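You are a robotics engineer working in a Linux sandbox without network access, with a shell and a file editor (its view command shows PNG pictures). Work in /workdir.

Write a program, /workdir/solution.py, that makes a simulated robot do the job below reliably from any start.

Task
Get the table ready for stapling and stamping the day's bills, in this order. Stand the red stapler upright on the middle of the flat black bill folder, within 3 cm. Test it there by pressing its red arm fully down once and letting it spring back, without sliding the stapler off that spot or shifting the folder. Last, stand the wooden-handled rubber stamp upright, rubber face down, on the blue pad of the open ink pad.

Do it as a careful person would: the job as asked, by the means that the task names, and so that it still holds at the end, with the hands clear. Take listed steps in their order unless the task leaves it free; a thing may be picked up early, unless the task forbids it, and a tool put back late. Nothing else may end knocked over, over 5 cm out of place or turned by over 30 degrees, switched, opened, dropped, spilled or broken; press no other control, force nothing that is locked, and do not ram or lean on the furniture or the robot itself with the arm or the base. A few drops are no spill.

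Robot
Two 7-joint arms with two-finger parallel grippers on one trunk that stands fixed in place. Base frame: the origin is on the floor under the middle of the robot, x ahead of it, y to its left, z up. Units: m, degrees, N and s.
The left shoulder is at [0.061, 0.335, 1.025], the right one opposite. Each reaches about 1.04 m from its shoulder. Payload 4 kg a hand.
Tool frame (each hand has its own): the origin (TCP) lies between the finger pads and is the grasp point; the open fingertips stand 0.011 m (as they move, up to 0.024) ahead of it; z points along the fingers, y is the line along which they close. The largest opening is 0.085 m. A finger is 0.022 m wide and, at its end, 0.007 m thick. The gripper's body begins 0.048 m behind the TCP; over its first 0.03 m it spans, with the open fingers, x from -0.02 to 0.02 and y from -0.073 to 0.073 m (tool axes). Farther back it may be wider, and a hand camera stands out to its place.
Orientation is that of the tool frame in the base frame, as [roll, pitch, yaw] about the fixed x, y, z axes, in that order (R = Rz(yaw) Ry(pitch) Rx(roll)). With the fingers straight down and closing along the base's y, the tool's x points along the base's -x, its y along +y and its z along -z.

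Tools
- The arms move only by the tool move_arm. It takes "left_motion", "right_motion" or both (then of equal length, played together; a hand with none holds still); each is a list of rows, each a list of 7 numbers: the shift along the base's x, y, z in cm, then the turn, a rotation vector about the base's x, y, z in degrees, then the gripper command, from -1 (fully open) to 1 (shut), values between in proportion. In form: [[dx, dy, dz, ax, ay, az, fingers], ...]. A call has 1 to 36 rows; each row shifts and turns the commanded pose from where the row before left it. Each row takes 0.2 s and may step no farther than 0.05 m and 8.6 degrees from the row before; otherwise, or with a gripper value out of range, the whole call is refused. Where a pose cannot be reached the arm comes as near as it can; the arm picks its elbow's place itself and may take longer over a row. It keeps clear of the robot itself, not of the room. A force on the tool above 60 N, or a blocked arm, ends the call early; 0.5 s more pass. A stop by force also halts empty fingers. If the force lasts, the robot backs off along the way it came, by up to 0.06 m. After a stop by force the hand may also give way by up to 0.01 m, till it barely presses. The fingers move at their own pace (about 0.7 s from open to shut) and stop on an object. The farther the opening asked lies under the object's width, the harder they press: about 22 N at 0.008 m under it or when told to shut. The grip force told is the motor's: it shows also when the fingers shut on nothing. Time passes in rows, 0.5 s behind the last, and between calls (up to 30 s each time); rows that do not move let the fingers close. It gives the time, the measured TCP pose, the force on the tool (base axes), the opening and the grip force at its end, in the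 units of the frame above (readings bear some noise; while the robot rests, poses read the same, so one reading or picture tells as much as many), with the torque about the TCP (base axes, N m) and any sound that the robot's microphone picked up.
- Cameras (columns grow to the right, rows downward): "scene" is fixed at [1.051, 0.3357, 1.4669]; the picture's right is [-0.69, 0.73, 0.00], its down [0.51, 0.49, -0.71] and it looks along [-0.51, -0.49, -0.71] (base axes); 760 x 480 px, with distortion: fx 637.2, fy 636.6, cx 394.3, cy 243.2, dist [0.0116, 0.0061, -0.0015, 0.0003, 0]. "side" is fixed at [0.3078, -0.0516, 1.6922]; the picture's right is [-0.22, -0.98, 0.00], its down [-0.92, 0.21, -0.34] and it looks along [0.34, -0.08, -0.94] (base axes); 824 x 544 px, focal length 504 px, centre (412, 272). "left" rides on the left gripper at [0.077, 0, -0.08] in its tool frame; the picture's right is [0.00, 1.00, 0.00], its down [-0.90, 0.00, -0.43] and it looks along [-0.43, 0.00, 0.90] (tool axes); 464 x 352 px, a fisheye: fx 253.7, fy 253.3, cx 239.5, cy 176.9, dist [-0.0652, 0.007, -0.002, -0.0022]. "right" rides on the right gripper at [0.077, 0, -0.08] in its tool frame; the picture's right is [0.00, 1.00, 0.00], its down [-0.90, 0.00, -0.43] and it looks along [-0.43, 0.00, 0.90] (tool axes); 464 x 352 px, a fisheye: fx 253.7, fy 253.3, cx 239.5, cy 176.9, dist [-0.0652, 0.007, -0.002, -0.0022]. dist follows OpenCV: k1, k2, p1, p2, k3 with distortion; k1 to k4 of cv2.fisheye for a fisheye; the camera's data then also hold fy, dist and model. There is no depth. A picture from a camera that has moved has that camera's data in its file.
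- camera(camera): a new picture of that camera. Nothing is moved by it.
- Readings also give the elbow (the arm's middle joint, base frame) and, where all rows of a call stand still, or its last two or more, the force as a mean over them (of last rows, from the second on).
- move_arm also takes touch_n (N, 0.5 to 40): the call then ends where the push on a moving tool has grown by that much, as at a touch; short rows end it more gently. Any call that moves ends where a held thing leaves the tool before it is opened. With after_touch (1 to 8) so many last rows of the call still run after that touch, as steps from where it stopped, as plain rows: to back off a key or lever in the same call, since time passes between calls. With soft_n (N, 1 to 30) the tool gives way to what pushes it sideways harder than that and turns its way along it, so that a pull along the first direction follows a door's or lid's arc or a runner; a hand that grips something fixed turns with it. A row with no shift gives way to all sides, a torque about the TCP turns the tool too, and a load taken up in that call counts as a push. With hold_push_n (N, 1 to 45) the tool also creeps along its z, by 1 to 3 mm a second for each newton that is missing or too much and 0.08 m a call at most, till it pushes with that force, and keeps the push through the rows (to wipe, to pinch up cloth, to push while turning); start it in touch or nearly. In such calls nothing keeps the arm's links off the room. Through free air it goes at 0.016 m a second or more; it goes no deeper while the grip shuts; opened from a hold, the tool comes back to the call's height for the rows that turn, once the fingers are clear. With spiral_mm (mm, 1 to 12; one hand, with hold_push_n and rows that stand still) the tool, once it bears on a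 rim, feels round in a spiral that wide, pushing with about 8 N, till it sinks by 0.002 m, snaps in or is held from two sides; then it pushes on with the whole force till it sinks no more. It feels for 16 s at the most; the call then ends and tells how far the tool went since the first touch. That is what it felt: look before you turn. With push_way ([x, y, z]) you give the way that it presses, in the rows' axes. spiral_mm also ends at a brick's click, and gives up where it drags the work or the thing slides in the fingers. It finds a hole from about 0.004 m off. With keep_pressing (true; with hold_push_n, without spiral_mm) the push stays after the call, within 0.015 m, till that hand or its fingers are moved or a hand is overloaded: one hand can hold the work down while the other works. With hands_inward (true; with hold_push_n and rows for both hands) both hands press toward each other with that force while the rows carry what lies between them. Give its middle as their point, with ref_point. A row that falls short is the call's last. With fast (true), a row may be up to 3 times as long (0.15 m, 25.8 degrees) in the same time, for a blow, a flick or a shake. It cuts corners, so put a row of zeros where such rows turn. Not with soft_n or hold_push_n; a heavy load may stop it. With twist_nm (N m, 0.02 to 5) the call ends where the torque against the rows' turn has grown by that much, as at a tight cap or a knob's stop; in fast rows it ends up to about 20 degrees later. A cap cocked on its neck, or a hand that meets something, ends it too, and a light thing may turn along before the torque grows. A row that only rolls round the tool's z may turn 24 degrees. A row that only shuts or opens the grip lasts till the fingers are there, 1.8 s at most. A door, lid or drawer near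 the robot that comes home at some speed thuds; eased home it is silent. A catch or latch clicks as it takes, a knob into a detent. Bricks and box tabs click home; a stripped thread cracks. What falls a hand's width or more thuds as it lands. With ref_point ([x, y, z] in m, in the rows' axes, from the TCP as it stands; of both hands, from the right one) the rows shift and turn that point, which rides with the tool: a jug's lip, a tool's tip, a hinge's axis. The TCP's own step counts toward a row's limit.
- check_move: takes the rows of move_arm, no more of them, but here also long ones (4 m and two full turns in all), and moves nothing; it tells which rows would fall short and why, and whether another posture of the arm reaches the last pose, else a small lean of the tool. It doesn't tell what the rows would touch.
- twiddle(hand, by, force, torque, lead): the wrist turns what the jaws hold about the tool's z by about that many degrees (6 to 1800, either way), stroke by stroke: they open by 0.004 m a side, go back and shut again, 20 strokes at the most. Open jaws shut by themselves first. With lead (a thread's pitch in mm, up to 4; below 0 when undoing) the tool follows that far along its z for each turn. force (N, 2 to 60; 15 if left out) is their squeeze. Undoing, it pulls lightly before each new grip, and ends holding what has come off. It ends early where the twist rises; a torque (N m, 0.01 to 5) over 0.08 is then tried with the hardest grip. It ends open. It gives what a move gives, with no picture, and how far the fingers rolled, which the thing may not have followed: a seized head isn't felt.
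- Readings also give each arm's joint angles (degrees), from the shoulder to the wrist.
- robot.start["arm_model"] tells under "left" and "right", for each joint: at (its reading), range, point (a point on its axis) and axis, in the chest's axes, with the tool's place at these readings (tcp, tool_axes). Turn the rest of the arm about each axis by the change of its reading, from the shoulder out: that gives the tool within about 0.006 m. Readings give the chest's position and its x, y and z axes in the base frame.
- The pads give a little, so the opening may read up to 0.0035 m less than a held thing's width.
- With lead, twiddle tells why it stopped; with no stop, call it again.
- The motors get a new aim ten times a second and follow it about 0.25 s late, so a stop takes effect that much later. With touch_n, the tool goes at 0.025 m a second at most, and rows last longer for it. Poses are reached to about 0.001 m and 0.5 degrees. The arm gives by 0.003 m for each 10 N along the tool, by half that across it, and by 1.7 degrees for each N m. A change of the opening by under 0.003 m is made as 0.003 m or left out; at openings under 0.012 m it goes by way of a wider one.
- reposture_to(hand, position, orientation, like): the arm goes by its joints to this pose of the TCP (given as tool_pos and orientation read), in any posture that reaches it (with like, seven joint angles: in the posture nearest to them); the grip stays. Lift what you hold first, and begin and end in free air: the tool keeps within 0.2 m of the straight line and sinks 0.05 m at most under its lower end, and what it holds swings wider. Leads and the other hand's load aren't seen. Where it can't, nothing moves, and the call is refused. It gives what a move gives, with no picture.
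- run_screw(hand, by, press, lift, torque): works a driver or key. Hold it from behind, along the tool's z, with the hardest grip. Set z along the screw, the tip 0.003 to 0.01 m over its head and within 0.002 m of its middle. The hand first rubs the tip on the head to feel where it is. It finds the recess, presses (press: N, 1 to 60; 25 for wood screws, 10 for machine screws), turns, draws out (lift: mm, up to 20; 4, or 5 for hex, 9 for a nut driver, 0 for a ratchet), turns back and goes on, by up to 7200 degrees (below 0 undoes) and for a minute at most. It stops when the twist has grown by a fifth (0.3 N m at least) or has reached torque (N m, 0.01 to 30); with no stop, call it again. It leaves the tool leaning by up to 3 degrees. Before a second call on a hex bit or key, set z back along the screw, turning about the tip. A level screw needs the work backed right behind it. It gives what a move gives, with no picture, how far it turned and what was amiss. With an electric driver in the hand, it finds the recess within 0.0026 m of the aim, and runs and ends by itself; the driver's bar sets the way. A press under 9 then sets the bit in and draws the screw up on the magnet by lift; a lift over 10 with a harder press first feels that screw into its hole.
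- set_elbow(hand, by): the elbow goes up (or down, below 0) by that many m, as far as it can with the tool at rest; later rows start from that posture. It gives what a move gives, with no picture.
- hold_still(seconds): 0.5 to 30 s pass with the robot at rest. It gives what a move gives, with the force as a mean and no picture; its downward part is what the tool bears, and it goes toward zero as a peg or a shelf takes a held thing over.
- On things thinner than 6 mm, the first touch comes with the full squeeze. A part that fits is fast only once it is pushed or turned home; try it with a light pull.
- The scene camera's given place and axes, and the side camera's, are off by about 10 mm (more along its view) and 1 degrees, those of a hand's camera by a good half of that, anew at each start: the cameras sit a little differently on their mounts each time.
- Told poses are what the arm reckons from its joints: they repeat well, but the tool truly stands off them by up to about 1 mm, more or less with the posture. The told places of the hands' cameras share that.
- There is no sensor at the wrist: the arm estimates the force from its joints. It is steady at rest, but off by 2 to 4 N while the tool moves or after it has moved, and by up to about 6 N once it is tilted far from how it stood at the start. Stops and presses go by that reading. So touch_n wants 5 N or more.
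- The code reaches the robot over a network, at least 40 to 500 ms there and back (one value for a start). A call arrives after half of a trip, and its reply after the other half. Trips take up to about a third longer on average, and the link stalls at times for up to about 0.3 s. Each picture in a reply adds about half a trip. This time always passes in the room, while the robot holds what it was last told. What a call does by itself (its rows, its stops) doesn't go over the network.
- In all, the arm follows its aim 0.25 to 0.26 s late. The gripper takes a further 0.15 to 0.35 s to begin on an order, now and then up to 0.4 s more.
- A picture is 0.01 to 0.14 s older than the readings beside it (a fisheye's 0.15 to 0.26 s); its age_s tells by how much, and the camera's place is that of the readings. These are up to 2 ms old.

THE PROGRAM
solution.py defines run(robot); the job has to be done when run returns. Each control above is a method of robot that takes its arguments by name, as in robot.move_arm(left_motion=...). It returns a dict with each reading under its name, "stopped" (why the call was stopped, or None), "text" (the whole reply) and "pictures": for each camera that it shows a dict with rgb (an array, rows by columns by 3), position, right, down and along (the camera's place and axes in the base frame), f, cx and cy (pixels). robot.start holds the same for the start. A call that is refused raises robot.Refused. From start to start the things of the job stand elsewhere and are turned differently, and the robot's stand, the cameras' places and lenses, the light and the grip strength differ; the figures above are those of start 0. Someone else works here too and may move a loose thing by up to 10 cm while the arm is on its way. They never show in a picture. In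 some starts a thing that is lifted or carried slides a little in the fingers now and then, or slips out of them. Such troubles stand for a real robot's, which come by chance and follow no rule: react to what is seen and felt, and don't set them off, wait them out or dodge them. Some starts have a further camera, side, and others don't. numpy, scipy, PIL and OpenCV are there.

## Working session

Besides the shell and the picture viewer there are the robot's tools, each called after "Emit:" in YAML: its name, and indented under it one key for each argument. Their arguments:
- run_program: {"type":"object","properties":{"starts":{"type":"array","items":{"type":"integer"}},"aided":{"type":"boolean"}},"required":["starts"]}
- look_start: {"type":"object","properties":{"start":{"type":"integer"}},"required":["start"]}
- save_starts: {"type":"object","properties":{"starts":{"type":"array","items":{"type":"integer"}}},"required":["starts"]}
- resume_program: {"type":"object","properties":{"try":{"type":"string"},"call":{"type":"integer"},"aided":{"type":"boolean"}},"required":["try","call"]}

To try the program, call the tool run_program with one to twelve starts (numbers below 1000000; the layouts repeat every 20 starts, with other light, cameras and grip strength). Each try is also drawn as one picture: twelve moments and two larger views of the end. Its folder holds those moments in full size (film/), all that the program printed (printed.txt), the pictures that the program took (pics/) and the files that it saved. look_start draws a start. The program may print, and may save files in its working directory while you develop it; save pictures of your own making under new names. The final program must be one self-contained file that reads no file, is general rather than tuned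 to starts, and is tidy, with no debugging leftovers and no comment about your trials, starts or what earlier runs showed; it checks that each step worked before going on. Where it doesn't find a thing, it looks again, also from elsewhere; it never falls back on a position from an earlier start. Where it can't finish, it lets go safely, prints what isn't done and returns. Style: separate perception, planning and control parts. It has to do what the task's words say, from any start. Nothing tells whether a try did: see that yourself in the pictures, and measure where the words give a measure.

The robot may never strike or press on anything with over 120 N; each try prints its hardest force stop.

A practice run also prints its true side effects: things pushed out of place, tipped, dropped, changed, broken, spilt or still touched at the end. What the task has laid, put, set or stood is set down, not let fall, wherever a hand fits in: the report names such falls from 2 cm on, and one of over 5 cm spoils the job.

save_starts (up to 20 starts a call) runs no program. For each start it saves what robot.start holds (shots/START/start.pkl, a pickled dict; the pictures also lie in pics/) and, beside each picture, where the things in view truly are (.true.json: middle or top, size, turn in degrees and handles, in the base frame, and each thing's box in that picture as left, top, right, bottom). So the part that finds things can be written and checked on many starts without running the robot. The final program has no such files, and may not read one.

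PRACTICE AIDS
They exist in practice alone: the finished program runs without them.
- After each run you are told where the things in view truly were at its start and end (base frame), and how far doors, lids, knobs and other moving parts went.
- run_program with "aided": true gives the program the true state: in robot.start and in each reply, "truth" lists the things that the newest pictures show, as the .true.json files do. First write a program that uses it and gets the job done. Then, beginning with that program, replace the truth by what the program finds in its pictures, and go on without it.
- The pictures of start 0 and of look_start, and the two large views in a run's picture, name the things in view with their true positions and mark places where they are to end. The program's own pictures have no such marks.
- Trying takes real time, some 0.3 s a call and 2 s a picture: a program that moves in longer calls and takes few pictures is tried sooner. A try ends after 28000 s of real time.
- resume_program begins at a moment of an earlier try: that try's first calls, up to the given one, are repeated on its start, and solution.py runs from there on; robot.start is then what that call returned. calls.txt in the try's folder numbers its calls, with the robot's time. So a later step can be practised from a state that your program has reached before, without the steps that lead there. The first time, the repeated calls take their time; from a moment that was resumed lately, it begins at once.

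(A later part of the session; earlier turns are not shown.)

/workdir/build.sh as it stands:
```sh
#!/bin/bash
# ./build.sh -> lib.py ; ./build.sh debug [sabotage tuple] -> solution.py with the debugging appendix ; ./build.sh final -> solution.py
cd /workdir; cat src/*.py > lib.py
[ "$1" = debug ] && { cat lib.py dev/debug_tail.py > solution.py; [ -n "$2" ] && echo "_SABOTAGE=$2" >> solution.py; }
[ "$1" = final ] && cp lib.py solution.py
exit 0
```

```bash
cd /workdir && grep -v "plan delivery\|plan transfer 0" runs/022_start111/debug.txt | cut -c1-200 | sed -n '38,260p' | grep -v "^      \(stapler\|bill\|ink\|napkin\|potted\)\|    update\|camera"
```

```text
> plan_transfer ['stamp', 'ink pad']
> waypoints ['stamp', 'ink pad']
    plan transfer 3.0s ok
> work_with ['left']
> study ['ink pad']
  #15 t232.1 move_arm left n9  pos[0.7026, -0.0816, 0.9752] rpy[180.0, 20.0, 140.0] F[1.0, 0.5, -0.5] w0.0853 g0  
> study ['stamp']
  #17 t235.2 move_arm left n7  pos[0.5344, -0.0859, 1.0063] rpy[-180.0, 0.0, 140.0] F[1.3, 0.3, 0.3] w0.0853 g0  
      stamp@(0.532,-0.085,0.766) h35 tilt90 fit0.60 sh1.00 m0.00 ERR(-0,1,0)/1 ttilt89
> plan_transfer ['stamp', 'ink pad']
> waypoints ['stamp', 'ink pad']
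    plan transfer 1.9s ok
> work_with ['left']
> hover ['', 'stamp']
  #19 t241.7 move_arm left n6  pos[0.5454, -0.1033, 0.8691] rpy[-180.0, 20.0, 125.0] F[-0.2, 0.5, -0.2] w0.0853 g0  
      stamp@(0.534,-0.086,0.766) h33 tilt90 fit0.69 sh1.00 m0.00 ERR(1,-0,0)/-1 ttilt89
  #21 t244.3 move_arm left n1  pos[0.5452, -0.1036, 0.8691] rpy[-180.0, 20.0, 126.0] F[-0.4, 0.8, -0.2] w0.0484 g0  
  #22 t245.6 move_arm left n3  pos[0.5471, -0.1045, 0.869] rpy[180.0, 20.0, 123.0] F[0.1, 2.2, -0.2] w0.0484 g0  
  #23 t250.3 move_arm left n20 {'touch_n': 6.0} pos[0.5643, -0.1316, 0.7803] rpy[180.0, 20.0, 123.0] F[1.3, 2.2, 0.0] w0.0484 g0  
  #25 t252.5 move_arm left n1  pos[0.5645, -0.1311, 0.7806] rpy[-180.0, 20.0, 124.0] F[1.7, 1.5, -0.6] w0.0313 g38  
  #26 t254.8 move_arm left n8  pos[0.5639, -0.1308, 0.8305] rpy[-180.0, 20.0, 124.0] F[0.1, 1.5, -2.9] w0.0313 g39  
> bring_to ['stamp', 'ink pad']
> check_load []
    in hand 0.7s stamp@(0.535,-0.086,0.813) h34 tilt89 fit0.62 sh0.78 m0.00 ERR(2,-1,-1)/0 ttilt89 moved[1.5, -0.7, -3.4] turned[-0.8, -0.6, 0.8]
> waypoints ['stamp', 'ink pad']
> set_aside ['']
  #28 t265.5 move_arm left n36  pos[0.5747, 0.0003, 0.8167] rpy[180.0, 19.0, -45.0] F[0.0, -1.2, -2.8] w0.0313 g39  
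  #29 t268.4 move_arm left n11  pos[0.5774, 0.0355, 0.8126] rpy[180.0, 19.0, -91.0] F[0.3, 0.7, -1.3] w0.0313 g38  
> check_load []
    in hand 0.8s stamp@(0.575,-0.018,0.796) h180 tilt90 fit0.55 sh0.82 m0.00 ERR(-2,1,-2)/-0 ttilt90 moved[-0.7, -0.1, -0.2] turned[0.2, 0.1, -0.2]
> set_down ['']
  #31 t270.9 move_arm left n3  pos[0.5798, 0.0368, 0.8122] rpy[180.0, 19.0, -91.0] F[-0.2, 0.2, -0.6] w0.0313 g39  
  #32 t272.8 move_arm left n6 {'touch_n': 7.0} pos[0.5802, 0.0364, 0.7945] rpy[-179.0, 19.0, -90.0] F[-0.5, -0.4, 0.0] w0.0313 g39  
  #33 t275.8 move_arm left n18 {'touch_n': 5.0} pos[0.5802, 0.0358, 0.7806] rpy[-180.0, 19.0, -91.0] F[-0.2, -0.8, -0.1] w0.0313 g39 stopped in row 11 (left hand): the force on the tool changed by as 
  #34 t277.4 move_arm left n15 {'touch_n': 5.0} pos[0.5804, 0.0358, 0.7806] rpy[-180.0, 19.0, -91.0] F[-0.1, -0.7, 0.6] w0.0313 g39 stopped in row 4 (left hand): the force on the tool changed by as mu
  #35 t278.8 move_arm left n1  pos[0.5804, 0.0358, 0.7806] rpy[-180.0, 19.0, -91.0] F[-0.0, -0.7, 0.1] w0.0639 g0  
  #36 t281.2 move_arm left n9  pos[0.5789, 0.0057, 0.8708] rpy[-180.0, 19.0, -91.0] F[0.1, 0.6, -1.7] w0.0639 g0  
  #37 t282.6 move_arm left n1  pos[0.5789, 0.0057, 0.871] rpy[-180.0, 19.0, -91.0] F[0.2, 0.6, -1.8] w0.0853 g0  
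> confirm ['stamp', 'ink pad']
      stamp@(0.579,-0.019,0.766) h178 tilt90 fit0.77 sh1.00 m0.00 ERR(-0,-0,0)/-2 ttilt89
> study ['ink pad']
  #39 t286.4 move_arm left n11  pos[0.7079, -0.0861, 0.9754] rpy[180.0, -20.0, -40.0] F[0.1, 1.0, -0.7] w0.0853 g0  
      stamp@(0.581,-0.018,0.766) h179 tilt90 fit0.66 sh0.70 m0.00 ERR(2,1,0)/-1 ttilt89
Setback: the stamp does not stand well on the ink pad yet.
> recover []
  #41 t288.5 set_elbow left n0 {'hand': 'left', 'by': 0.3} pos[0.7078, -0.0861, 0.9755] rpy[180.0, -20.0, -40.0] F[0.3, 1.0, -0.7] w0.0853 g0  
> place_stamp []
> stand ['stamp', 'ink pad']
> confirm ['stamp', 'ink pad']
      stamp@(0.581,-0.018,0.766) h179 tilt90 fit0.63 sh0.68 m0.00 ERR(2,1,0)/-1 ttilt89
      stamp@(0.581,-0.017,0.766) h179 tilt90 fit0.64 sh0.65 m0.00 ERR(2,2,0)/-1 ttilt89
> study ['stamp']
  #44 t293.0 move_arm left n7  pos[0.5817, -0.0183, 1.0062] rpy[-180.0, -0.0, -40.0] F[0.4, -0.4, -0.9] w0.0853 g0  
      stamp@(0.582,-0.018,0.766) h179 tilt90 fit0.59 sh1.00 m0.00 ERR(3,1,0)/-1 ttilt89
  #46 t298.2 move_arm left n17  pos[0.5829, -0.0177, 0.9455] rpy[180.0, 0.0, 60.0] F[1.1, 0.5, -0.2] w0.0853 g0  
      stamp@(0.582,-0.019,0.766) h179 tilt90 fit0.72 sh1.00 m0.00 ERR(3,0,0)/-1 ttilt89
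> pick_up ['stamp', 'ink pad']
> hover_over ['stamp', 'ink pad']
> plan_transfer ['stamp', 'ink pad']
> waypoints ['stamp', 'ink pad']
> work_with ['left']
> study ['ink pad']
  #48 t304.6 move_arm left n14  pos[0.6931, -0.1118, 0.9758] rpy[180.0, -20.0, -20.0] F[-0.2, 1.0, -0.4] w0.0853 g0  
      stamp@(0.582,-0.019,0.766) h180 tilt90 fit0.52 sh0.95 m0.00 ERR(2,0,0)/-0 ttilt89
> study ['stamp']
  #50 t308.8 move_arm left n7  pos[0.582, -0.0187, 1.0061] rpy[180.0, -0.0, -20.0] F[0.5, -0.2, 0.0] w0.0853 g0  
      stamp@(0.583,-0.018,0.766) h180 tilt90 fit0.60 sh1.00 m0.00 ERR(3,1,0)/-0 ttilt89
> plan_transfer ['stamp', 'ink pad']
> waypoints ['stamp', 'ink pad']
> work_with ['left']
> hover ['', 'stamp']
  #52 t314.2 move_arm left n15  pos[0.5839, 0.126, 0.8367] rpy[-179.0, -50.0, -91.0] F[1.8, 1.6, -0.1] w0.0853 g0  
      stamp@(0.581,-0.019,0.766) h180 tilt90 fit0.71 sh1.00 m0.00 ERR(1,0,0)/-0 ttilt89
  #54 t317.4 move_arm left n1  pos[0.5834, 0.1265, 0.8368] rpy[-180.0, -50.0, -91.0] F[1.8, 1.1, -0.2] w0.0639 g0  
  #55 t318.7 move_arm left n3  pos[0.5818, 0.1256, 0.8365] rpy[-180.0, -50.0, -90.0] F[1.9, 2.1, 0.3] w0.0639 g0  
  #56 t323.4 move_arm left n20 {'touch_n': 6.0} pos[0.5817, 0.0528, 0.7754] rpy[-180.0, -50.0, -90.0] F[1.3, 3.2, -0.3] w0.0639 g0  
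  #58 t325.4 move_arm left n1  pos[0.5815, 0.0533, 0.776] rpy[180.0, -50.0, -90.0] F[1.3, 2.7, -0.9] w0.0304 g39  
  #59 t331.9 move_arm left n29  pos[0.5818, 0.053, 0.868] rpy[-180.0, 40.0, -125.0] F[-1.7, 0.1, -1.8] w0.0313 g39  
> bring_to ['stamp', 'ink pad']
> check_load []
    in hand 0.2s stamp@(0.614,0.086,0.805) h137 tilt33 fit0.78 sh0.63 m0.00 ERR(3,3,-1)/-1 ttilt34 moved[26.4, 25.0, 8.1] turned[23.5, -23.6, -6.1]
> waypoints ['stamp', 'ink pad']
> set_aside ['']
  #61 t336.2 move_arm left n14  pos[0.5874, -0.0295, 0.8752] rpy[173.0, 8.0, -176.0] F[1.4, 0.9, 0.5] w0.0307 g39  
> check_load []
    in hand 0.1s stamp@(0.590,-0.029,0.801) h91 tilt3 fit0.82 sh0.53 m0.00 ERR(1,0,-0)/1 ttilt3 moved[-1.6, -2.9, 3.4] turned[-2.6, -1.3, 0.8]
> set_down ['']
  #63 t338.2 move_arm left n4  pos[0.5915, -0.0297, 0.8748] rpy[170.0, 6.0, -178.0] F[0.5, -1.1, -1.1] w0.0307 g39  
  #64 t341.1 move_arm left n11 {'touch_n': 7.0} pos[0.5918, -0.0297, 0.8368] rpy[170.0, 6.0, -178.0] F[-0.5, -1.2, 1.0] w0.0307 g38  
  #65 t343.9 move_arm left n19 {'touch_n': 5.0} pos[0.5919, -0.0296, 0.8244] rpy[170.0, 6.0, -178.0] F[-0.2, 0.1, 0.7] w0.0307 g39 stopped in row 11 (left hand): the force on the tool changed by as mu
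  #66 t345.7 move_arm left n16 {'touch_n': 5.0} pos[0.5918, -0.0299, 0.8244] rpy[170.0, 6.0, -178.0] F[0.3, -0.2, 0.8] w0.0307 g39 stopped in row 5 (left hand): the force on the tool changed by as muc
  #67 t347.2 move_arm left n1  pos[0.5918, -0.0299, 0.8244] rpy[170.0, 6.0, -178.0] F[0.6, -0.3, 0.2] w0.0635 g0  
  #68 t349.7 move_arm left n9  pos[0.5825, -0.046, 0.9183] rpy[170.0, 6.0, -178.0] F[1.0, 0.7, -1.4] w0.0635 g0  
  #69 t351.3 move_arm left n1  pos[0.5827, -0.0455, 0.9178] rpy[170.0, 6.0, -178.0] F[0.6, 0.2, -0.7] w0.0853 g0  
> confirm ['stamp', 'ink pad']
      stamp@(0.592,-0.026,0.750) h92 tilt0 fit0.66 sh1.00 m0.00 ERR(1,1,0)/4 ttilt0
> study ['ink pad']
  #71 t354.9 move_arm left n7  pos[0.6935, -0.1103, 0.9748] rpy[180.0, 20.0, 160.0] F[-0.2, 0.2, 0.4] w0.0853 g0  
Setback: the stamp does not stand well on the ink pad yet.
> recover []
  #73 t357.3 set_elbow left n0 {'hand': 'left', 'by': 0.3} pos[0.693, -0.1111, 0.9755] rpy[180.0, 20.0, 160.0] F[1.4, 0.5, 0.1] w0.0853 g0  
> place_stamp []
> stand ['stamp', 'ink pad']
> confirm ['stamp', 'ink pad']
> study ['stamp']
  #75 t360.4 move_arm left n6  pos[0.5916, -0.0262, 0.9894] rpy[-180.0, 0.0, 160.0] F[1.7, 0.0, -0.4] w0.0853 g0  
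      stamp@(0.593,-0.029,0.750) h93 tilt0 fit0.65 sh1.00 m0.00 ERR(2,-2,0)/5 ttilt0
      stamp@(0.593,-0.028,0.750) h92 tilt0 fit0.68 sh1.00 m0.00 ERR(2,-1,0)/4 ttilt0
> study ['stamp']
  #78 t365.2 move_arm left n3  pos[0.5927, -0.0283, 0.9902] rpy[180.0, 0.0, 160.0] F[0.4, 0.6, -1.2] w0.0853 g0  
      stamp@(0.592,-0.028,0.750) h84 tilt0 fit0.53 sh1.00 m0.00 ERR(1,-1,0)/-4 ttilt0
  #80 t370.7 move_arm left n17  pos[0.5924, -0.0278, 0.9297] rpy[180.0, -0.0, -100.0] F[-0.5, 0.1, 0.5] w0.0853 g0  
      stamp@(0.592,-0.028,0.750) h92 tilt0 fit0.70 sh1.00 m0.00 ERR(1,-1,0)/4 ttilt0
> pick_up ['stamp', 'ink pad']
> hover_over ['stamp', 'ink pad']
> plan_transfer ['stamp', 'ink pad']
> waypoints ['stamp', 'ink pad']
> work_with ['left']
> study ['ink pad']
  #82 t376.7 move_arm left n11  pos[0.7077, -0.0874, 0.9764] rpy[180.0, -20.0, -40.0] F[0.9, 1.4, -0.3] w0.0853 g0  
      stamp@(0.595,-0.027,0.750) h92 tilt0 fit0.54 sh1.00 m0.00 ERR(4,-0,0)/4 ttilt0
> study ['stamp']
  #84 t380.5 move_arm left n6  pos[0.5948, -0.0272, 0.9898] rpy[-180.0, 0.0, -40.0] F[0.7, 0.5, -1.1] w0.0853 g0  
      stamp@(0.593,-0.028,0.750) h91 tilt0 fit0.60 sh1.00 m0.00 ERR(2,-1,0)/3 ttilt0
> plan_transfer ['stamp', 'ink pad']
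> waypoints ['stamp', 'ink pad']
> work_with ['left']
> hover ['', 'stamp']
  #86 t386.0 move_arm left n8  pos[0.5486, 0.0133, 0.8828] rpy[180.0, -40.0, -44.0] F[-0.2, 1.0, -0.4] w0.0853 g0  
      stamp@(0.593,-0.028,0.750) h90 tilt0 fit0.62 sh1.00 m0.00 ERR(2,-1,0)/2 ttilt0
  #88 t388.6 move_arm left n1  pos[0.5487, 0.0135, 0.8829] rpy[180.0, -40.0, -44.0] F[0.1, 0.8, -0.4] w0.0645 g0  
  #89 t390.1 move_arm left n3  pos[0.5497, 0.0144, 0.8821] rpy[180.0, -40.0, -45.0] F[0.6, 0.9, 0.2] w0.0645 g0  
  #90 t394.8 move_arm left n20 {'touch_n': 6.0} pos[0.5928, -0.0293, 0.8099] rpy[180.0, -40.0, -45.0] F[0.1, 2.3, -0.4] w0.0645 g0  
  #92 t396.9 move_arm left n1  pos[0.5928, -0.0291, 0.8101] rpy[180.0, -40.0, -45.0] F[0.1, 2.2, -0.3] w0.0307 g39  
  #93 t399.0 move_arm left n7  pos[0.5933, -0.0289, 0.8569] rpy[180.0, -40.0, -45.0] F[0.7, 1.7, -1.7] w0.0307 g39  
> bring_to ['stamp', 'ink pad']
> check_load []
    in hand 0.1s stamp@(0.594,-0.027,0.794) h87 tilt2 fit0.92 sh0.37 m0.00 ERR(0,1,-3)/-1 ttilt0 moved[0.5, 1.7, -3.3] turned[0.2, -1.9, -2.8]
  #95 t403.1 move_arm left n14  pos[0.7727, -0.1403, 0.8607] rpy[179.0, -39.0, -49.0] F[0.6, 1.3, -0.9] w0.0307 g39  
> check_load []
    in hand 0.0s stamp@(0.772,-0.139,0.797) h82 tilt1 fit0.69 sh0.37 m0.00 ERR(0,0,-4)/-2 ttilt1 moved[-0.1, -0.1, 0.1] turned[-0.0, 0.0, 0.1]
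```

View /workdir/runs/022_start111/film.png

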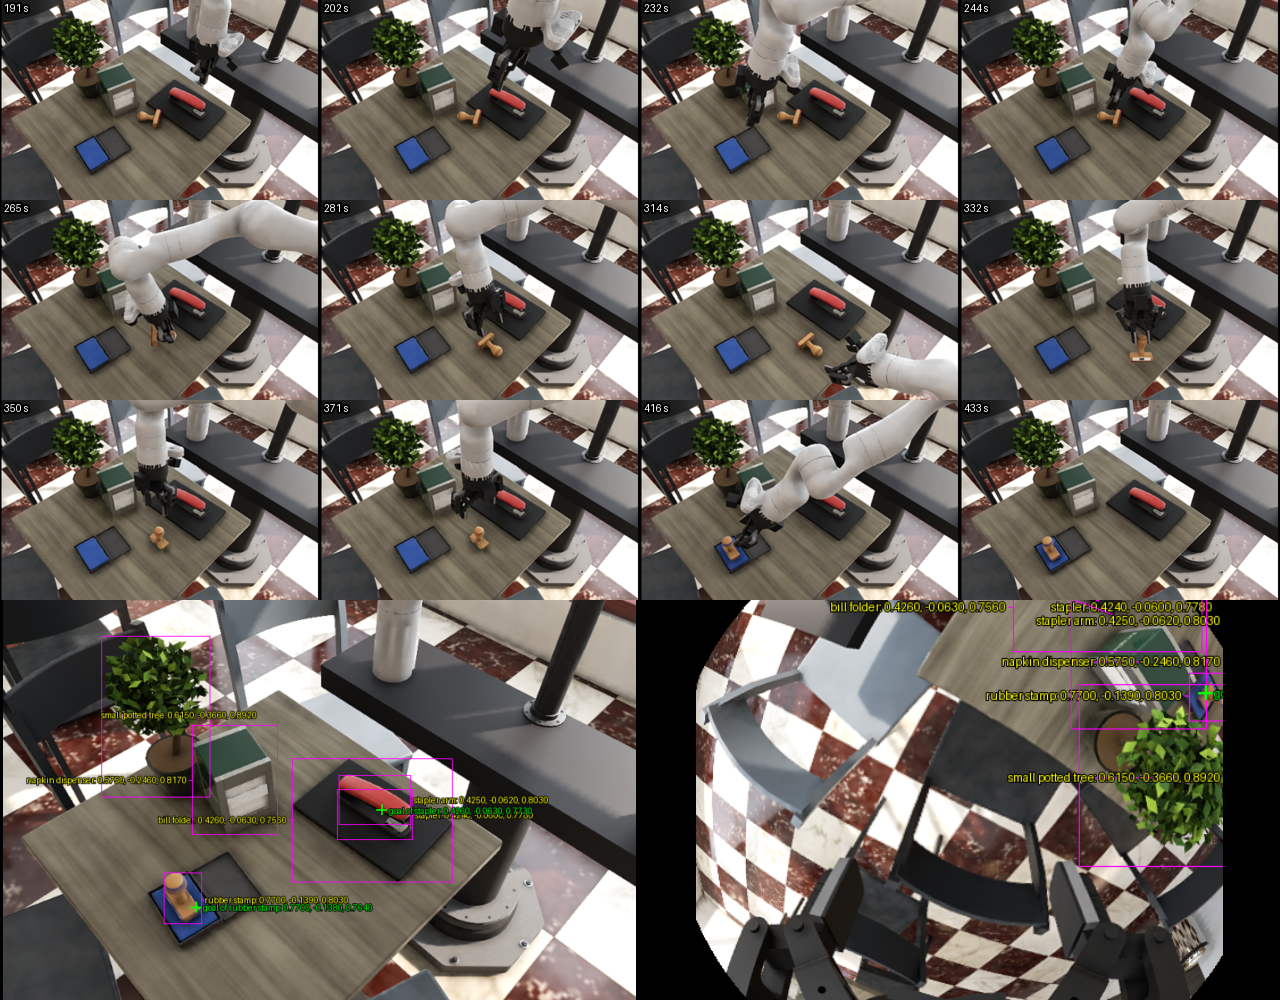

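```bash
cd /workdir && ./build.sh debug "('stamp',)" && python -c "import solution" && tail -2 solution.py
```

```text
Job.bring_to=_bring_to
_SABOTAGE=('stamp',)
```

Emit:
run_program:
  starts: [21,26,31,27,22,23,25,28,29,30,32,39]
  aided: true

```text
start 21: the program ran to its end; ended at 668 s after 225 calls; force stops 0; side effects: stamp tipped; stamp was dropped, not set down; rubber stamp was let fall 6 cm into its place; picture: runs/023_start21/film.png
truly, at the start (base frame, m): stapler middle [0.684, 0.093, 0.766], turned -45.0 degrees; bill folder middle [0.589, -0.129, 0.756], turned -131.0 degrees; stapler arm middle [0.685, 0.092, 0.791], turned to -0.0 degrees (shut 0.0, open 9.0); rubber stamp middle [0.704, -0.022, 0.789], turned -92.0 degrees; ink pad top [0.892, 0.053, 0.764], turned 144.0 degrees; napkin dispenser middle [0.826, -0.154, 0.817], turned -149.0 degrees
truly, at the end (base frame, m): stapler middle [0.59, -0.13, 0.778], turned -41.0 degrees; bill folder middle [0.59, -0.13, 0.756], turned -131.0 degrees; stapler arm middle [0.591, -0.131, 0.803], turned to -0.0 degrees (shut 0.0, open 9.0); rubber stamp middle [0.738, 0.065, 0.772], turned 138.0 degrees; ink pad top [0.893, 0.054, 0.764], turned 145.0 degrees
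truly, parts that move: stapler arm turns from 0 (shut) to 9 (open) degrees: -0 at the start, -0 to 9 on the way, -0 at the end
SABOTAGE stamp 50
Setback: sabotage.
Setback: the stamp is not clearly seen.
Setback: the stamp can't be found.
Setback: the stamp can't be found.
Setback: the stamp can't be found.
Setback: the stamp can't be found.
Setback: the stamp can't be found.
Not done: standing the stamp on the ink pad; checking that the stapler still stands in its place.

start 26: the program ran to its end; ended at 275 s after 116 calls; force stops 0; side effects: none; picture: runs/023_start26/film.png
truly, at the start (base frame, m): stapler middle [0.67, 0.09, 0.766], turned -45.0 degrees; bill folder middle [0.596, -0.201, 0.756], turned 50.0 degrees; stapler arm middle [0.671, 0.089, 0.791], turned to -0.0 degrees (shut 0.0, open 9.0); rubber stamp middle [0.655, -0.008, 0.789], turned -85.0 degrees; ink pad top [0.863, 0.066, 0.764], turned -135.0 degrees; napkin dispenser middle [0.811, -0.158, 0.817], turned -149.0 degrees; small potted tree middle [0.924, -0.214, 0.892], turned -135.0 degrees
truly, at the end (base frame, m): stapler middle [0.596, -0.2, 0.778], turned -40.0 degrees; bill folder middle [0.597, -0.203, 0.756], turned 50.0 degrees; stapler arm middle [0.597, -0.201, 0.803], turned to -0.0 degrees (shut 0.0, open 9.0); rubber stamp middle [0.863, 0.067, 0.803], turned -134.0 degrees; ink pad top [0.863, 0.066, 0.764], turned -135.0 degrees
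truly, parts that move: stapler arm turns from 0 (shut) to 9 (open) degrees: -0 at the start, -0 to 9 on the way, -0 at the end
SABOTAGE stamp -35
Setback: sabotage.
The job is done.

start 31: the program ran to its end; ended at 271 s after 118 calls; force stops 0; side effects: none; picture: runs/023_start31/film.png
truly, at the start (base frame, m): stapler middle [0.65, 0.029, 0.766], turned -90.0 degrees; bill folder middle [0.425, -0.061, 0.756], turned -176.0 degrees; stapler arm middle [0.65, 0.028, 0.791], turned to -0.0 degrees (shut 0.0, open 9.0); rubber stamp middle [0.579, -0.033, 0.789], turned 34.0 degrees; ink pad top [0.77, -0.138, 0.764], turned 82.0 degrees; napkin dispenser middle [0.575, -0.246, 0.817], turned 166.0 degrees; small potted tree middle [0.615, -0.366, 0.892], turned -180.0 degrees; ink pad middle [0.734, -0.133, 0.758], turned 82.0 degrees
truly, at the end (base frame, m): stapler middle [0.425, -0.061, 0.778], turned -86.0 degrees; bill folder middle [0.426, -0.062, 0.756], turned -176.0 degrees; stapler arm middle [0.425, -0.063, 0.803], turned to -0.0 degrees (shut 0.0, open 9.0); rubber stamp middle [0.771, -0.135, 0.803], turned 71.0 degrees; ink pad top [0.77, -0.138, 0.764], turned 82.0 degrees; small potted tree middle [0.615, -0.366, 0.892], turned -180.0 degrees; napkin dispenser middle [0.575, -0.246, 0.817], turned 166.0 degrees
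truly, parts that move: stapler arm turns from 0 (shut) to 9 (open) degrees: -0 at the start, -0 to 9 on the way, -0 at the end
SABOTAGE stamp -50
Setback: sabotage.
The job is done.

start 27: the program ran to its end; ended at 240 s after 116 calls; force stops 0; side effects: none; picture: runs/023_start27/film.png
truly, at the start (base frame, m): stapler middle [0.55, 0.053, 0.766], turned -90.0 degrees; bill folder middle [0.325, -0.037, 0.756], turned -176.0 degrees; stapler arm middle [0.55, 0.051, 0.791], turned to -0.0 degrees (shut 0.0, open 9.0); rubber stamp middle [0.467, -0.032, 0.789], turned 107.0 degrees; ink pad top [0.624, -0.2, 0.764], turned 2.0 degrees; small potted tree middle [0.515, -0.342, 0.892], turned 180.0 degrees; napkin dispenser middle [0.475, -0.222, 0.817], turned 166.0 degrees; ink pad middle [0.623, -0.165, 0.758], turned 2.0 degrees
truly, at the end (base frame, m): stapler middle [0.328, -0.038, 0.778], turned -86.0 degrees; bill folder middle [0.325, -0.038, 0.756], turned -176.0 degrees; stapler arm middle [0.328, -0.04, 0.803], turned to -0.0 degrees (shut 0.0, open 9.0); rubber stamp middle [0.623, -0.199, 0.803], turned -178.0 degrees; ink pad top [0.624, -0.2, 0.764], turned 2.0 degrees; small potted tree middle [0.515, -0.342, 0.892], turned 180.0 degrees; napkin dispenser middle [0.475, -0.222, 0.817], turned 166.0 degrees
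truly, parts that move: stapler arm turns from 0 (shut) to 9 (open) degrees: -0 at the start, -0 to 9 on the way, -0 at the end
SABOTAGE stamp 0
Setback: sabotage.
The job is done.

start 22: the program ran to its end; ended at 447 s after 201 calls; force stops 0; side effects: stamp tipped; rubber stamp was let fall 4 cm into its place; picture: runs/023_start22/film.png
truly, at the start (base frame, m): stapler middle [0.626, 0.04, 0.766], turned -90.0 degrees; bill folder middle [0.401, -0.05, 0.756], turned -176.0 degrees; stapler arm middle [0.626, 0.039, 0.791], turned to -0.0 degrees (shut 0.0, open 9.0); rubber stamp middle [0.747, -0.015, 0.789], turned 117.0 degrees; ink pad top [0.746, -0.114, 0.764], turned 180.0 degrees; napkin dispenser middle [0.551, -0.235, 0.817], turned 166.0 degrees; small potted tree middle [0.591, -0.355, 0.892], turned -180.0 degrees
truly, at the end (base frame, m): stapler middle [0.401, -0.052, 0.778], turned -86.0 degrees; bill folder middle [0.402, -0.051, 0.756], turned -176.0 degrees; stapler arm middle [0.401, -0.053, 0.803], turned to -0.0 degrees (shut 0.0, open 9.0); rubber stamp middle [0.828, -0.123, 0.778], turned -11.0 degrees; ink pad top [0.746, -0.114, 0.764], turned 180.0 degrees; small potted tree middle [0.591, -0.355, 0.892], turned -180.0 degrees; napkin dispenser middle [0.551, -0.235, 0.817], turned 166.0 degrees
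truly, parts that move: stapler arm turns from 0 (shut) to 9 (open) degrees: -0 at the start, -0 to 9 on the way, -0 at the end
SABOTAGE stamp 50
Setback: sabotage.
Setback: the stamp is not clearly seen.
Setback: the stamp is not between the fingers.
Setback: the stamp is not between the fingers.
Setback: the stamp is not between the fingers.
Setback: the stamp is not between the fingers.
Setback: the stamp is not between the fingers.
Not done: standing the stamp on the ink pad; checking that the stapler still stands in its place.

start 23: the program ran to its end; ended at 227 s after 117 calls; force stops 0; side effects: none; picture: runs/023_start23/film.png
truly, at the start (base frame, m): stapler middle [0.55, 0.004, 0.766], turned -90.0 degrees; bill folder middle [0.378, -0.112, 0.756], turned 91.0 degrees; stapler arm middle [0.55, 0.002, 0.791], turned to -0.0 degrees (shut 0.0, open 9.0); rubber stamp middle [0.748, -0.083, 0.789], turned -18.0 degrees; ink pad top [0.652, -0.168, 0.764], turned -179.0 degrees; napkin dispenser middle [0.475, -0.271, 0.817], turned 166.0 degrees; small potted tree middle [0.515, -0.391, 0.892], turned 180.0 degrees; ink pad middle [0.653, -0.204, 0.758], turned -179.0 degrees
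truly, at the end (base frame, m): stapler middle [0.379, -0.112, 0.778], turned -90.0 degrees; bill folder middle [0.378, -0.113, 0.756], turned 91.0 degrees; stapler arm middle [0.379, -0.113, 0.803], turned to -0.0 degrees (shut 0.0, open 9.0); rubber stamp middle [0.653, -0.171, 0.803], turned 3.0 degrees; ink pad top [0.652, -0.168, 0.764], turned -179.0 degrees; small potted tree middle [0.515, -0.391, 0.892], turned 180.0 degrees; napkin dispenser middle [0.475, -0.271, 0.817], turned 166.0 degrees
truly, parts that move: stapler arm turns from 0 (shut) to 9 (open) degrees: -0 at the start, -0 to 9 on the way, -0 at the end
SABOTAGE stamp 50
Setback: sabotage.
The job is done.

start 25: the program ran to its end; ended at 352 s after 156 calls; force stops 0; side effects: none; picture: runs/023_start25/film.png
truly, at the start (base frame, m): stapler middle [0.6, 0.042, 0.766], turned -90.0 degrees; bill folder middle [0.375, -0.048, 0.756], turned -176.0 degrees; stapler arm middle [0.6, 0.041, 0.791], turned to -0.0 degrees (shut 0.0, open 9.0); rubber stamp middle [0.581, -0.099, 0.789], turned 82.0 degrees; ink pad top [0.734, -0.023, 0.764], turned 178.0 degrees; napkin dispenser middle [0.525, -0.233, 0.817], turned 166.0 degrees; small potted tree middle [0.565, -0.353, 0.892], turned -180.0 degrees; ink pad middle [0.733, -0.059, 0.758], turned 178.0 degrees
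truly, at the end (base frame, m): stapler middle [0.374, -0.049, 0.778], turned -86.0 degrees; bill folder middle [0.376, -0.049, 0.756], turned -176.0 degrees; stapler arm middle [0.374, -0.051, 0.803], turned to -0.0 degrees (shut 0.0, open 9.0); rubber stamp middle [0.737, -0.023, 0.803], turned 178.0 degrees; ink pad top [0.735, -0.023, 0.764], turned 178.0 degrees; small potted tree middle [0.565, -0.353, 0.892], turned -180.0 degrees; napkin dispenser middle [0.525, -0.233, 0.817], turned 166.0 degrees
truly, parts that move: stapler arm turns from 0 (shut) to 9 (open) degrees: -0 at the start, -0 to 9 on the way, -0 at the end
Setback: the left hand did not finish a move: stopped in row 9 (left hand): the held thing left the tool; the commanded pose is now the measured one.
SABOTAGE stamp -50
Setback: sabotage.
Setback: the left hand did not finish a move: stopped in row 26 (left hand): the held thing left the tool; the commanded pose is now the measured one.
The job is done.

start 28: the program ran to its end; ended at 364 s after 166 calls; force stops 0; side effects: none; picture: runs/023_start28/film.png
truly, at the start (base frame, m): stapler middle [0.624, 0.04, 0.766], turned -90.0 degrees; bill folder middle [0.399, -0.05, 0.756], turned -176.0 degrees; stapler arm middle [0.624, 0.038, 0.791], turned to -0.0 degrees (shut 0.0, open 9.0); rubber stamp middle [0.789, -0.017, 0.789], turned -156.0 degrees; ink pad top [0.691, -0.211, 0.764], turned 2.0 degrees; small potted tree middle [0.589, -0.355, 0.892], turned 180.0 degrees; napkin dispenser middle [0.549, -0.235, 0.817], turned 166.0 degrees; ink pad middle [0.69, -0.175, 0.758], turned 2.0 degrees
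truly, at the end (base frame, m): stapler middle [0.399, -0.05, 0.778], turned -86.0 degrees; bill folder middle [0.399, -0.051, 0.756], turned -176.0 degrees; stapler arm middle [0.399, -0.052, 0.803], turned to -0.0 degrees (shut 0.0, open 9.0); rubber stamp middle [0.691, -0.214, 0.803], turned -6.0 degrees; ink pad top [0.691, -0.211, 0.764], turned 2.0 degrees; small potted tree middle [0.589, -0.355, 0.892], turned 180.0 degrees; napkin dispenser middle [0.549, -0.235, 0.817], turned 166.0 degrees
truly, parts that move: stapler arm turns from 0 (shut) to 9 (open) degrees: -0 at the start, -0 to 9 on the way, -0 at the end
SABOTAGE stamp 0
Setback: sabotage.
Setback: the left hand did not finish a move: stopped in row 9 (left hand): the held thing left the tool; the commanded pose is now the measured one.
Setback: the stamp does not stand well on the ink pad yet.
The job is done.

start 29: the program ran to its end; ended at 238 s after 119 calls; force stops 0; side effects: none; picture: runs/023_start29/film.png
truly, at the start (base frame, m): stapler middle [0.55, -0.063, 0.766], turned -90.0 degrees; bill folder middle [0.306, -0.223, 0.756], turned 173.0 degrees; stapler arm middle [0.55, -0.065, 0.791], turned to -0.0 degrees (shut 0.0, open 9.0); rubber stamp middle [0.549, -0.189, 0.789], turned 71.0 degrees; ink pad top [0.747, -0.187, 0.764], turned 73.0 degrees; small potted tree middle [0.515, -0.458, 0.892], turned 180.0 degrees; napkin dispenser middle [0.475, -0.338, 0.817], turned 166.0 degrees; ink pad middle [0.712, -0.176, 0.758], turned 73.0 degrees
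truly, at the end (base frame, m): stapler middle [0.307, -0.224, 0.778], turned -97.0 degrees; bill folder middle [0.306, -0.224, 0.756], turned 173.0 degrees; stapler arm middle [0.307, -0.225, 0.803], turned to -0.0 degrees (shut 0.0, open 9.0); rubber stamp middle [0.739, -0.183, 0.803], turned -112.0 degrees; ink pad top [0.741, -0.185, 0.764], turned 72.0 degrees; small potted tree middle [0.515, -0.458, 0.892], turned 180.0 degrees; napkin dispenser middle [0.475, -0.338, 0.817], turned 166.0 degrees
truly, parts that move: stapler arm turns from 0 (shut) to 9 (open) degrees: -0 at the start, -0 to 9 on the way, -0 at the end
SABOTAGE stamp 0
Setback: sabotage.
The job is done.

start 30: the program ran to its end; ended at 337 s after 154 calls; force stops 0; side effects: none; picture: runs/023_start30/film.png
truly, at the start (base frame, m): stapler middle [0.594, 0.04, 0.766], turned -90.0 degrees; bill folder middle [0.369, -0.05, 0.756], turned -176.0 degrees; stapler arm middle [0.594, 0.038, 0.791], turned to -0.0 degrees (shut 0.0, open 9.0); rubber stamp middle [0.766, -0.023, 0.789], turned -36.0 degrees; ink pad top [0.714, -0.114, 0.764], turned 180.0 degrees; napkin dispenser middle [0.519, -0.235, 0.817], turned 166.0 degrees; small potted tree middle [0.559, -0.355, 0.892], turned 180.0 degrees; ink pad middle [0.714, -0.15, 0.758], turned 180.0 degrees
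truly, at the end (base frame, m): stapler middle [0.369, -0.052, 0.778], turned -86.0 degrees; bill folder middle [0.369, -0.051, 0.756], turned -176.0 degrees; stapler arm middle [0.369, -0.053, 0.803], turned to -0.0 degrees (shut 0.0, open 9.0); rubber stamp middle [0.715, -0.113, 0.803], turned 1.0 degrees; ink pad top [0.715, -0.115, 0.764], turned -179.0 degrees; small potted tree middle [0.559, -0.355, 0.892], turned 180.0 degrees; napkin dispenser middle [0.519, -0.235, 0.817], turned 166.0 degrees
truly, parts that move: stapler arm turns from 0 (shut) to 9 (open) degrees: -0 at the start, -0 to 9 on the way, -0 at the end
SABOTAGE stamp 50
Setback: sabotage.
Setback: the stamp does not stand well on the ink pad yet.
The job is done.

start 32: the program ran to its end; ended at 382 s after 196 calls; force stops 0; side effects: none; picture: runs/023_start32/film.png
truly, at the start (base frame, m): stapler middle [0.607, 0.04, 0.766], turned -90.0 degrees; bill folder middle [0.382, -0.05, 0.756], turned -176.0 degrees; stapler arm middle [0.607, 0.039, 0.791], turned to -0.0 degrees (shut 0.0, open 9.0); rubber stamp middle [0.687, -0.033, 0.789], turned -33.0 degrees; ink pad top [0.726, -0.211, 0.764], turned 86.0 degrees; small potted tree middle [0.572, -0.355, 0.892], turned -180.0 degrees; napkin dispenser middle [0.532, -0.235, 0.817], turned 166.0 degrees; ink pad middle [0.69, -0.209, 0.758], turned 86.0 degrees
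truly, at the end (base frame, m): stapler middle [0.383, -0.052, 0.778], turned -86.0 degrees; bill folder middle [0.383, -0.051, 0.756], turned -176.0 degrees; stapler arm middle [0.383, -0.054, 0.803], turned to -0.0 degrees (shut 0.0, open 9.0); rubber stamp middle [0.728, -0.212, 0.803], turned -93.0 degrees; ink pad top [0.726, -0.211, 0.764], turned 86.0 degrees; small potted tree middle [0.572, -0.355, 0.892], turned -180.0 degrees; napkin dispenser middle [0.532, -0.235, 0.817], turned 166.0 degrees
truly, parts that move: stapler arm turns from 0 (shut) to 9 (open) degrees: -0 at the start, -0 to 9 on the way, -0 at the end
Setback: the left hand did not finish a move: stopped in row 9 (left hand): the held thing left the tool; the commanded pose is now the measured one.
SABOTAGE stamp -35
Setback: sabotage.
Setback: the right hand did not finish a move: stopped in row 28 (right hand): the held thing left the tool; the commanded pose is now the measured one.
Setback: the stamp does not stand well on the ink pad yet.
The job is done.

start 39: the program ran to its end; ended at 356 s after 170 calls; force stops 0; side effects: none; picture: runs/023_start39/film.png
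truly, at the start (base frame, m): stapler middle [0.55, -0.016, 0.766], turned -90.0 degrees; bill folder middle [0.325, -0.106, 0.756], turned -176.0 degrees; stapler arm middle [0.55, -0.018, 0.791], turned to -0.0 degrees (shut 0.0, open 9.0); rubber stamp middle [0.638, -0.062, 0.789], turned -158.0 degrees; ink pad top [0.668, -0.209, 0.764], turned 92.0 degrees; napkin dispenser middle [0.475, -0.291, 0.817], turned 166.0 degrees; small potted tree middle [0.515, -0.411, 0.892], turned 180.0 degrees; ink pad middle [0.632, -0.21, 0.758], turned 92.0 degrees
truly, at the end (base frame, m): stapler middle [0.326, -0.106, 0.778], turned -86.0 degrees; bill folder middle [0.325, -0.107, 0.756], turned -176.0 degrees; stapler arm middle [0.326, -0.107, 0.803], turned to -0.0 degrees (shut 0.0, open 9.0); rubber stamp middle [0.669, -0.21, 0.803], turned 90.0 degrees; ink pad top [0.668, -0.209, 0.764], turned 92.0 degrees; small potted tree middle [0.515, -0.411, 0.892], turned 180.0 degrees; napkin dispenser middle [0.475, -0.291, 0.817], turned 166.0 degrees
truly, parts that move: stapler arm turns from 0 (shut) to 9 (open) degrees: -0 at the start, -0 to 9 on the way, -0 at the end
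SABOTAGE stamp 0
Setback: sabotage.
Setback: the left hand did not finish a move: stopped in row 35 (left hand): the held thing left the tool; the commanded pose is now the measured one.
Setback: the stamp does not stand well on the ink pad yet.
The job is done.
```

```bash
cd /workdir && for n in 21 22; do echo "=== $n"; awk '/SABOTAGE/{f=1} f' runs/023_start$n/debug.txt | grep -v "plan delivery\|plan transfer 0\|^      \(stapler\|bill\|ink\|napkin\|potted\)\|    update" | cut -c1-170 | head -75; done
```

```text
=== 21
SABOTAGE stamp 50
  #79 t166.0 move_arm left n11  pos[0.8056, 0.0174, 0.852] rpy[-147.0, 8.0, -178.0] F[-0.6, -1.2, -0.3] w0.0308 g30  
  #80 t167.4 move_arm left n1  pos[0.8056, 0.0174, 0.8519] rpy[-147.0, 8.0, -178.0] F[-0.7, -1.3, -0.2] w0.0605 g0  
  #81 t171.0 move_arm left n15  pos[0.8049, 0.0167, 0.9069] rpy[180.0, 50.0, 164.0] F[1.5, -2.6, -1.3] w0.0605 g0  
  #82 t172.6 move_arm left n1  pos[0.805, 0.0174, 0.9067] rpy[180.0, 50.0, 164.0] F[1.4, -2.5, -1.4] w0.0000 g24  
Setback: sabotage.
> recover []
  #83 t173.5 set_elbow left n0 {'hand': 'left', 'by': 0.3} pos[0.805, 0.0174, 0.9067] rpy[180.0, 50.0, 164.0] F[1.5, -2.5, -1.5] w0.0000 g24  
  #84 t175.3 move_arm left n1  pos[0.805, 0.0174, 0.9067] rpy[180.0, 50.0, 164.0] F[1.4, -2.5, -1.4] w0.0851 g0  
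> place_stamp []
> stand ['stamp', 'ink pad']
  #85 camera left
      GONE stamp
> study ['stamp']
  #86 t178.5 move_arm left n7  pos[0.7283, 0.0457, 0.9758] rpy[-180.0, 20.0, 160.0] F[0.6, -1.2, -0.1] w0.0851 g0  
  #87 camera left
      GONE stamp
  #88 t186.5 move_arm left n25  pos[0.7643, 0.089, 0.9766] rpy[180.0, -20.0, -60.0] F[-0.6, 0.1, -2.3] w0.0851 g0  
  #89 camera left
      stamp@(0.734,0.072,0.750) h135 tilt0 fit0.54 sh1.00 m0.60 ERR(-4,7,17)/-3 ttilt108
  #90 t191.4 move_arm left n14  pos[0.6949, 0.0575, 0.9853] rpy[-180.0, -10.0, 20.0] F[0.8, -0.3, -0.9] w0.0851 g0  
  #91 camera left
> search_table ['']
  #92 camera scene
  #93 camera side
  #94 t197.4 move_arm left n16  pos[0.5381, -0.0226, 1.1204] rpy[-180.0, -10.0, 20.0] F[-1.2, 0.6, -1.6] w0.0851 g0  
  #95 camera left
  #96 t202.1 move_arm left n19  pos[0.6266, 0.0533, 1.12] rpy[180.0, -20.0, -80.0] F[-1.2, -0.9, -1.0] w0.0851 g0  
  #97 camera left
    survey 2.7s
      stamp NONE
  #98 t209.4 move_arm left n19  pos[0.4504, -0.0507, 1.1202] rpy[180.0, 0.0, 20.0] F[0.6, 0.0, -0.5] w0.0851 g0  
  #99 camera left
    survey 4.2s
      stamp NONE
  #100 t218.6 move_arm left n21  pos[0.6969, 0.0864, 1.12] rpy[-180.0, 20.0, 140.0] F[0.2, -2.1, -1.6] w0.0851 g0  
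  #101 camera left
    survey 4.7s
      stamp NONE
  #102 t227.9 move_arm left n19  pos[0.5994, 0.1994, 1.1196] rpy[180.0, 0.0, 40.0] F[-2.4, -0.9, -0.6] w0.0851 g0  
  #103 camera left
    survey 5.5s
      stamp NONE
  #104 t238.0 move_arm left n19  pos[0.4831, -0.0835, 1.1204] rpy[-180.0, -20.0, -60.0] F[-0.2, -1.6, 0.3] w0.0851 g0  
  #105 camera left
    survey 7.7s
      stamp@(0.758,0.053,0.750) h153 tilt0 fit0.00 sh0.00 m0.00 ERR(20,-12,17)/15 ttilt108
  #106 t250.8 move_arm left n21  pos[0.7166, 0.0535, 0.9872] rpy[-180.0, 10.0, 180.0] F[0.2, -0.7, -1.5] w0.0851 g0  
  #107 camera left
  #108 t257.4 move_arm left n19  pos[0.7434, 0.1344, 0.9757] rpy[180.0, -20.0, -80.0] F[-0.7, -1.3, -2.2] w0.0851 g0  
  #109 camera left
      GONE stamp
Setback: the stamp is not clearly seen.
> recover []
  #110 t260.1 set_elbow left n0 {'hand': 'left', 'by': 0.3} pos[0.7433, 0.1343, 0.9758] rpy[180.0, -20.0, -80.0] F[-0.8, -1.3, -2.0] w0.0851 g0  
> place_stamp []
> stand ['stamp', 'ink pad']
  #111 camera left
      stamp@(0.750,0.054,0.750) h137 tilt0 fit0.42 sh1.00 m0.00 ERR(12,-11,17)/-1 ttilt108
> study ['stamp']
  #112 t264.1 move_arm left n8  pos[0.7176, 0.0802, 0.9862] rpy[-180.0, -10.0, -40.0] F[-0.1, -0.5, 0.2] w0.0851 g0  
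  #113 camera left
      stamp@(0.751,0.054,0.750) h138 tilt0 fit0.49 sh1.00 m0.00 ERR(13,-11,17)/-0 ttilt108
  #114 t270.8 move_arm left n21  pos[0.7213, 0.0431, 0.9278] rpy[-180.0, 10.0, -160.0] F[-1.1, -0.6, -1.2] w0.0851 g0  
  #115 camera left
      stamp@(0.748,0.056,0.750) h134 tilt0 fit0.42 sh1.00 m0.00 ERR(10,-9,17)/-4 ttilt108
> pick_up ['stamp', 'ink pad']
> hover_over ['stamp', 'ink pad']
> plan_transfer ['stamp', 'ink pad']
> waypoints ['stamp', 'ink pad']
> work_with ['left']
> study ['ink pad']
  #116 t274.3 move_arm left n5  pos[0.7818, 0.0123, 0.9585] rpy[-180.0, 30.0, -160.0] F[-0.2, -0.9, -1.4] w0.0851 g0  
  #117 camera left
      stamp@(0.778,0.054,0.766) h68 tilt90 fit0.45 sh1.00 m0.49 ERR(3,4,-6)/-70 ttilt108
=== 22
SABOTAGE stamp 50
  #74 t153.5 move_arm left n11  pos[0.7458, -0.0656, 0.8516] rpy[123.0, -24.0, 2.0] F[-1.1, -0.8, -1.2] w0.0300 g33  
  #75 t155.1 move_arm left n1  pos[0.7457, -0.0657, 0.8517] rpy[123.0, -24.0, 2.0] F[-1.0, -0.7, -0.8] w0.0604 g0  
  #76 t158.9 move_arm left n15  pos[0.7446, -0.0668, 0.9072] rpy[-179.0, -40.0, -32.0] F[-0.1, 0.0, -1.5] w0.0604 g0  
  #77 t160.7 move_arm left n1  pos[0.7446, -0.0665, 0.9067] rpy[-179.0, -40.0, -31.0] F[-0.2, 0.2, -1.5] w0.0000 g25  
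Setback: sabotage.
> recover []
  #78 t161.8 set_elbow left n0 {'hand': 'left', 'by': 0.3} pos[0.7445, -0.0665, 0.9067] rpy[-179.0, -40.0, -31.0] F[-0.1, 0.1, -1.5] w0.0000 g25  
  #79 t163.9 move_arm left n1  pos[0.7446, -0.0665, 0.9067] rpy[-179.0, -40.0, -31.0] F[-0.2, 0.2, -1.4] w0.0848 g0  
> place_stamp []
> stand ['stamp', 'ink pad']
  #80 camera left
      GONE stamp
> study ['stamp']
  #81 t167.7 move_arm left n6  pos[0.6824, -0.0127, 0.975] rpy[180.0, -20.0, -40.0] F[-0.3, -0.7, -0.9] w0.0848 g0  
  #82 camera left
      stamp@(0.815,-0.124,0.750) h172 tilt0 fit0.47 sh1.00 m0.43 ERR(-13,-1,11)/3 ttilt123
  #83 t175.2 move_arm left n25  pos[0.7247, -0.1242, 0.9069] rpy[180.0, 30.0, 180.0] F[0.7, -0.9, -0.6] w0.0848 g0  
  #84 camera left
      GONE stamp
    plan viewpoint 2.7s ok
  #85 t181.9 move_arm left n5  pos[0.7021, -0.0831, 0.9587] rpy[-180.0, 30.0, 160.0] F[0.5, -0.4, 0.0] w0.0848 g0  
  #86 camera left
      stamp@(0.811,-0.122,0.750) h169 tilt0 fit0.48 sh1.00 m0.43 ERR(-17,1,11)/0 ttilt123
> pick_up ['stamp', 'ink pad']
> hover_over ['stamp', 'ink pad']
> plan_transfer ['stamp', 'ink pad']
> waypoints ['stamp', 'ink pad']
> work_with ['left']
> study ['ink pad']
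  #87 t186.2 move_arm left n4  pos[0.6687, -0.0857, 0.9745] rpy[-180.0, 20.0, 160.0] F[1.0, 1.2, 0.0] w0.0848 g0  
  #88 camera left
      GONE stamp
> study ['stamp']
  #89 t190.0 move_arm left n4  pos[0.7023, -0.0816, 0.9581] rpy[180.0, 30.0, 160.0] F[0.9, 0.1, -0.3] w0.0848 g0  
  #90 camera left
      stamp@(0.809,-0.121,0.750) h169 tilt0 fit0.42 sh1.00 m0.43 ERR(-19,2,11)/0 ttilt123
  #91 t197.8 move_arm left n25  pos[0.7645, -0.0438, 0.906] rpy[180.0, -30.0, -60.0] F[0.0, 0.9, -1.3] w0.0848 g0  
  #92 camera left
      stamp@(0.784,-0.135,0.780) h100 tilt90 fit0.45 sh1.00 m0.50 ERR(-6,-5,2)/-69 ttilt123
  #93 t202.8 move_arm left n11  pos[0.6935, -0.1343, 0.9357] rpy[180.0, -30.0, 0.0] F[1.5, 1.5, -0.7] w0.0848 g0  
  #94 camera left
      stamp@(0.815,-0.120,0.750) h164 tilt0 fit0.51 sh1.00 m0.53 ERR(-13,3,11)/-5 ttilt123
  #95 t210.1 move_arm left n23  pos[0.7703, -0.0414, 0.906] rpy[-180.0, 30.0, 120.0] F[-1.1, -1.9, -1.7] w0.0848 g0  
  #96 camera left
      GONE stamp
  #97 t221.7 move_arm left n36  pos[0.7555, -0.0167, 0.9636] rpy[180.0, -30.0, -60.0] F[1.4, -0.3, -0.1] w0.0848 g0  
  #98 t222.9 move_arm left n2  pos[0.7557, -0.0167, 0.9575] rpy[180.0, -30.0, -60.0] F[-0.7, -0.8, -0.6] w0.0848 g0  
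  #99 camera left
      stamp@(0.812,-0.124,0.750) h172 tilt0 fit0.47 sh1.00 m0.53 ERR(-16,-1,11)/3 ttilt123
  #100 t228.1 move_arm left n11  pos[0.6926, -0.1237, 0.9571] rpy[-180.0, -30.0, 0.0] F[1.5, 0.4, -0.1] w0.0848 g0  
  #101 camera left
      stamp@(0.815,-0.120,0.750) h167 tilt0 fit0.51 sh1.00 m0.53 ERR(-13,3,11)/-2 ttilt123
  #102 t235.3 move_arm left n23  pos[0.7541, -0.0165, 0.9571] rpy[180.0, 30.0, 120.0] F[-1.2, -0.9, 0.1] w0.0848 g0  
  #103 camera left
      GONE stamp
Setback: the stamp is not clearly seen.
> recover []
  #104 t238.6 set_elbow left n0 {'hand': 'left', 'by': 0.3} pos[0.7543, -0.0165, 0.9576] rpy[180.0, 30.0, 120.0] F[-0.8, -1.5, -1.0] w0.0848 g0  
> place_stamp []
> stand ['stamp', 'ink pad']
  #105 camera left
      GONE stamp
> study ['stamp']
  #106 t242.0 move_arm left n3  pos[0.7543, -0.0165, 0.9577] rpy[-180.0, 30.0, 120.0] F[0.9, 0.2, -0.2] w0.0848 g0  
  #107 camera left
      stamp@(0.776,-0.126,0.780) h99 tilt90 fit0.39 sh1.00 m0.51 ERR(-13,3,2)/-70 ttilt123
  #108 t249.7 move_arm left n23  pos[0.6854, -0.1258, 0.9359] rpy[-180.0, -30.0, -0.0] F[0.5, 2.1, -0.3] w0.0848 g0  
  #109 camera left
      stamp@(0.816,-0.121,0.750) h166 tilt0 fit0.53 sh1.00 m0.55 ERR(-12,2,11)/-3 ttilt123
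  #110 t254.3 move_arm left n11  pos[0.7713, -0.042, 0.9059] rpy[180.0, -30.0, -60.0] F[0.0, -1.0, -1.3] w0.0848 g0  
  #111 camera left
      GONE stamp
  #112 t261.8 move_arm left n23  pos[0.6965, -0.1216, 0.9582] rpy[180.0, 30.0, -180.0] F[0.8, -0.9, -0.9] w0.0848 g0  
  #113 camera left
```

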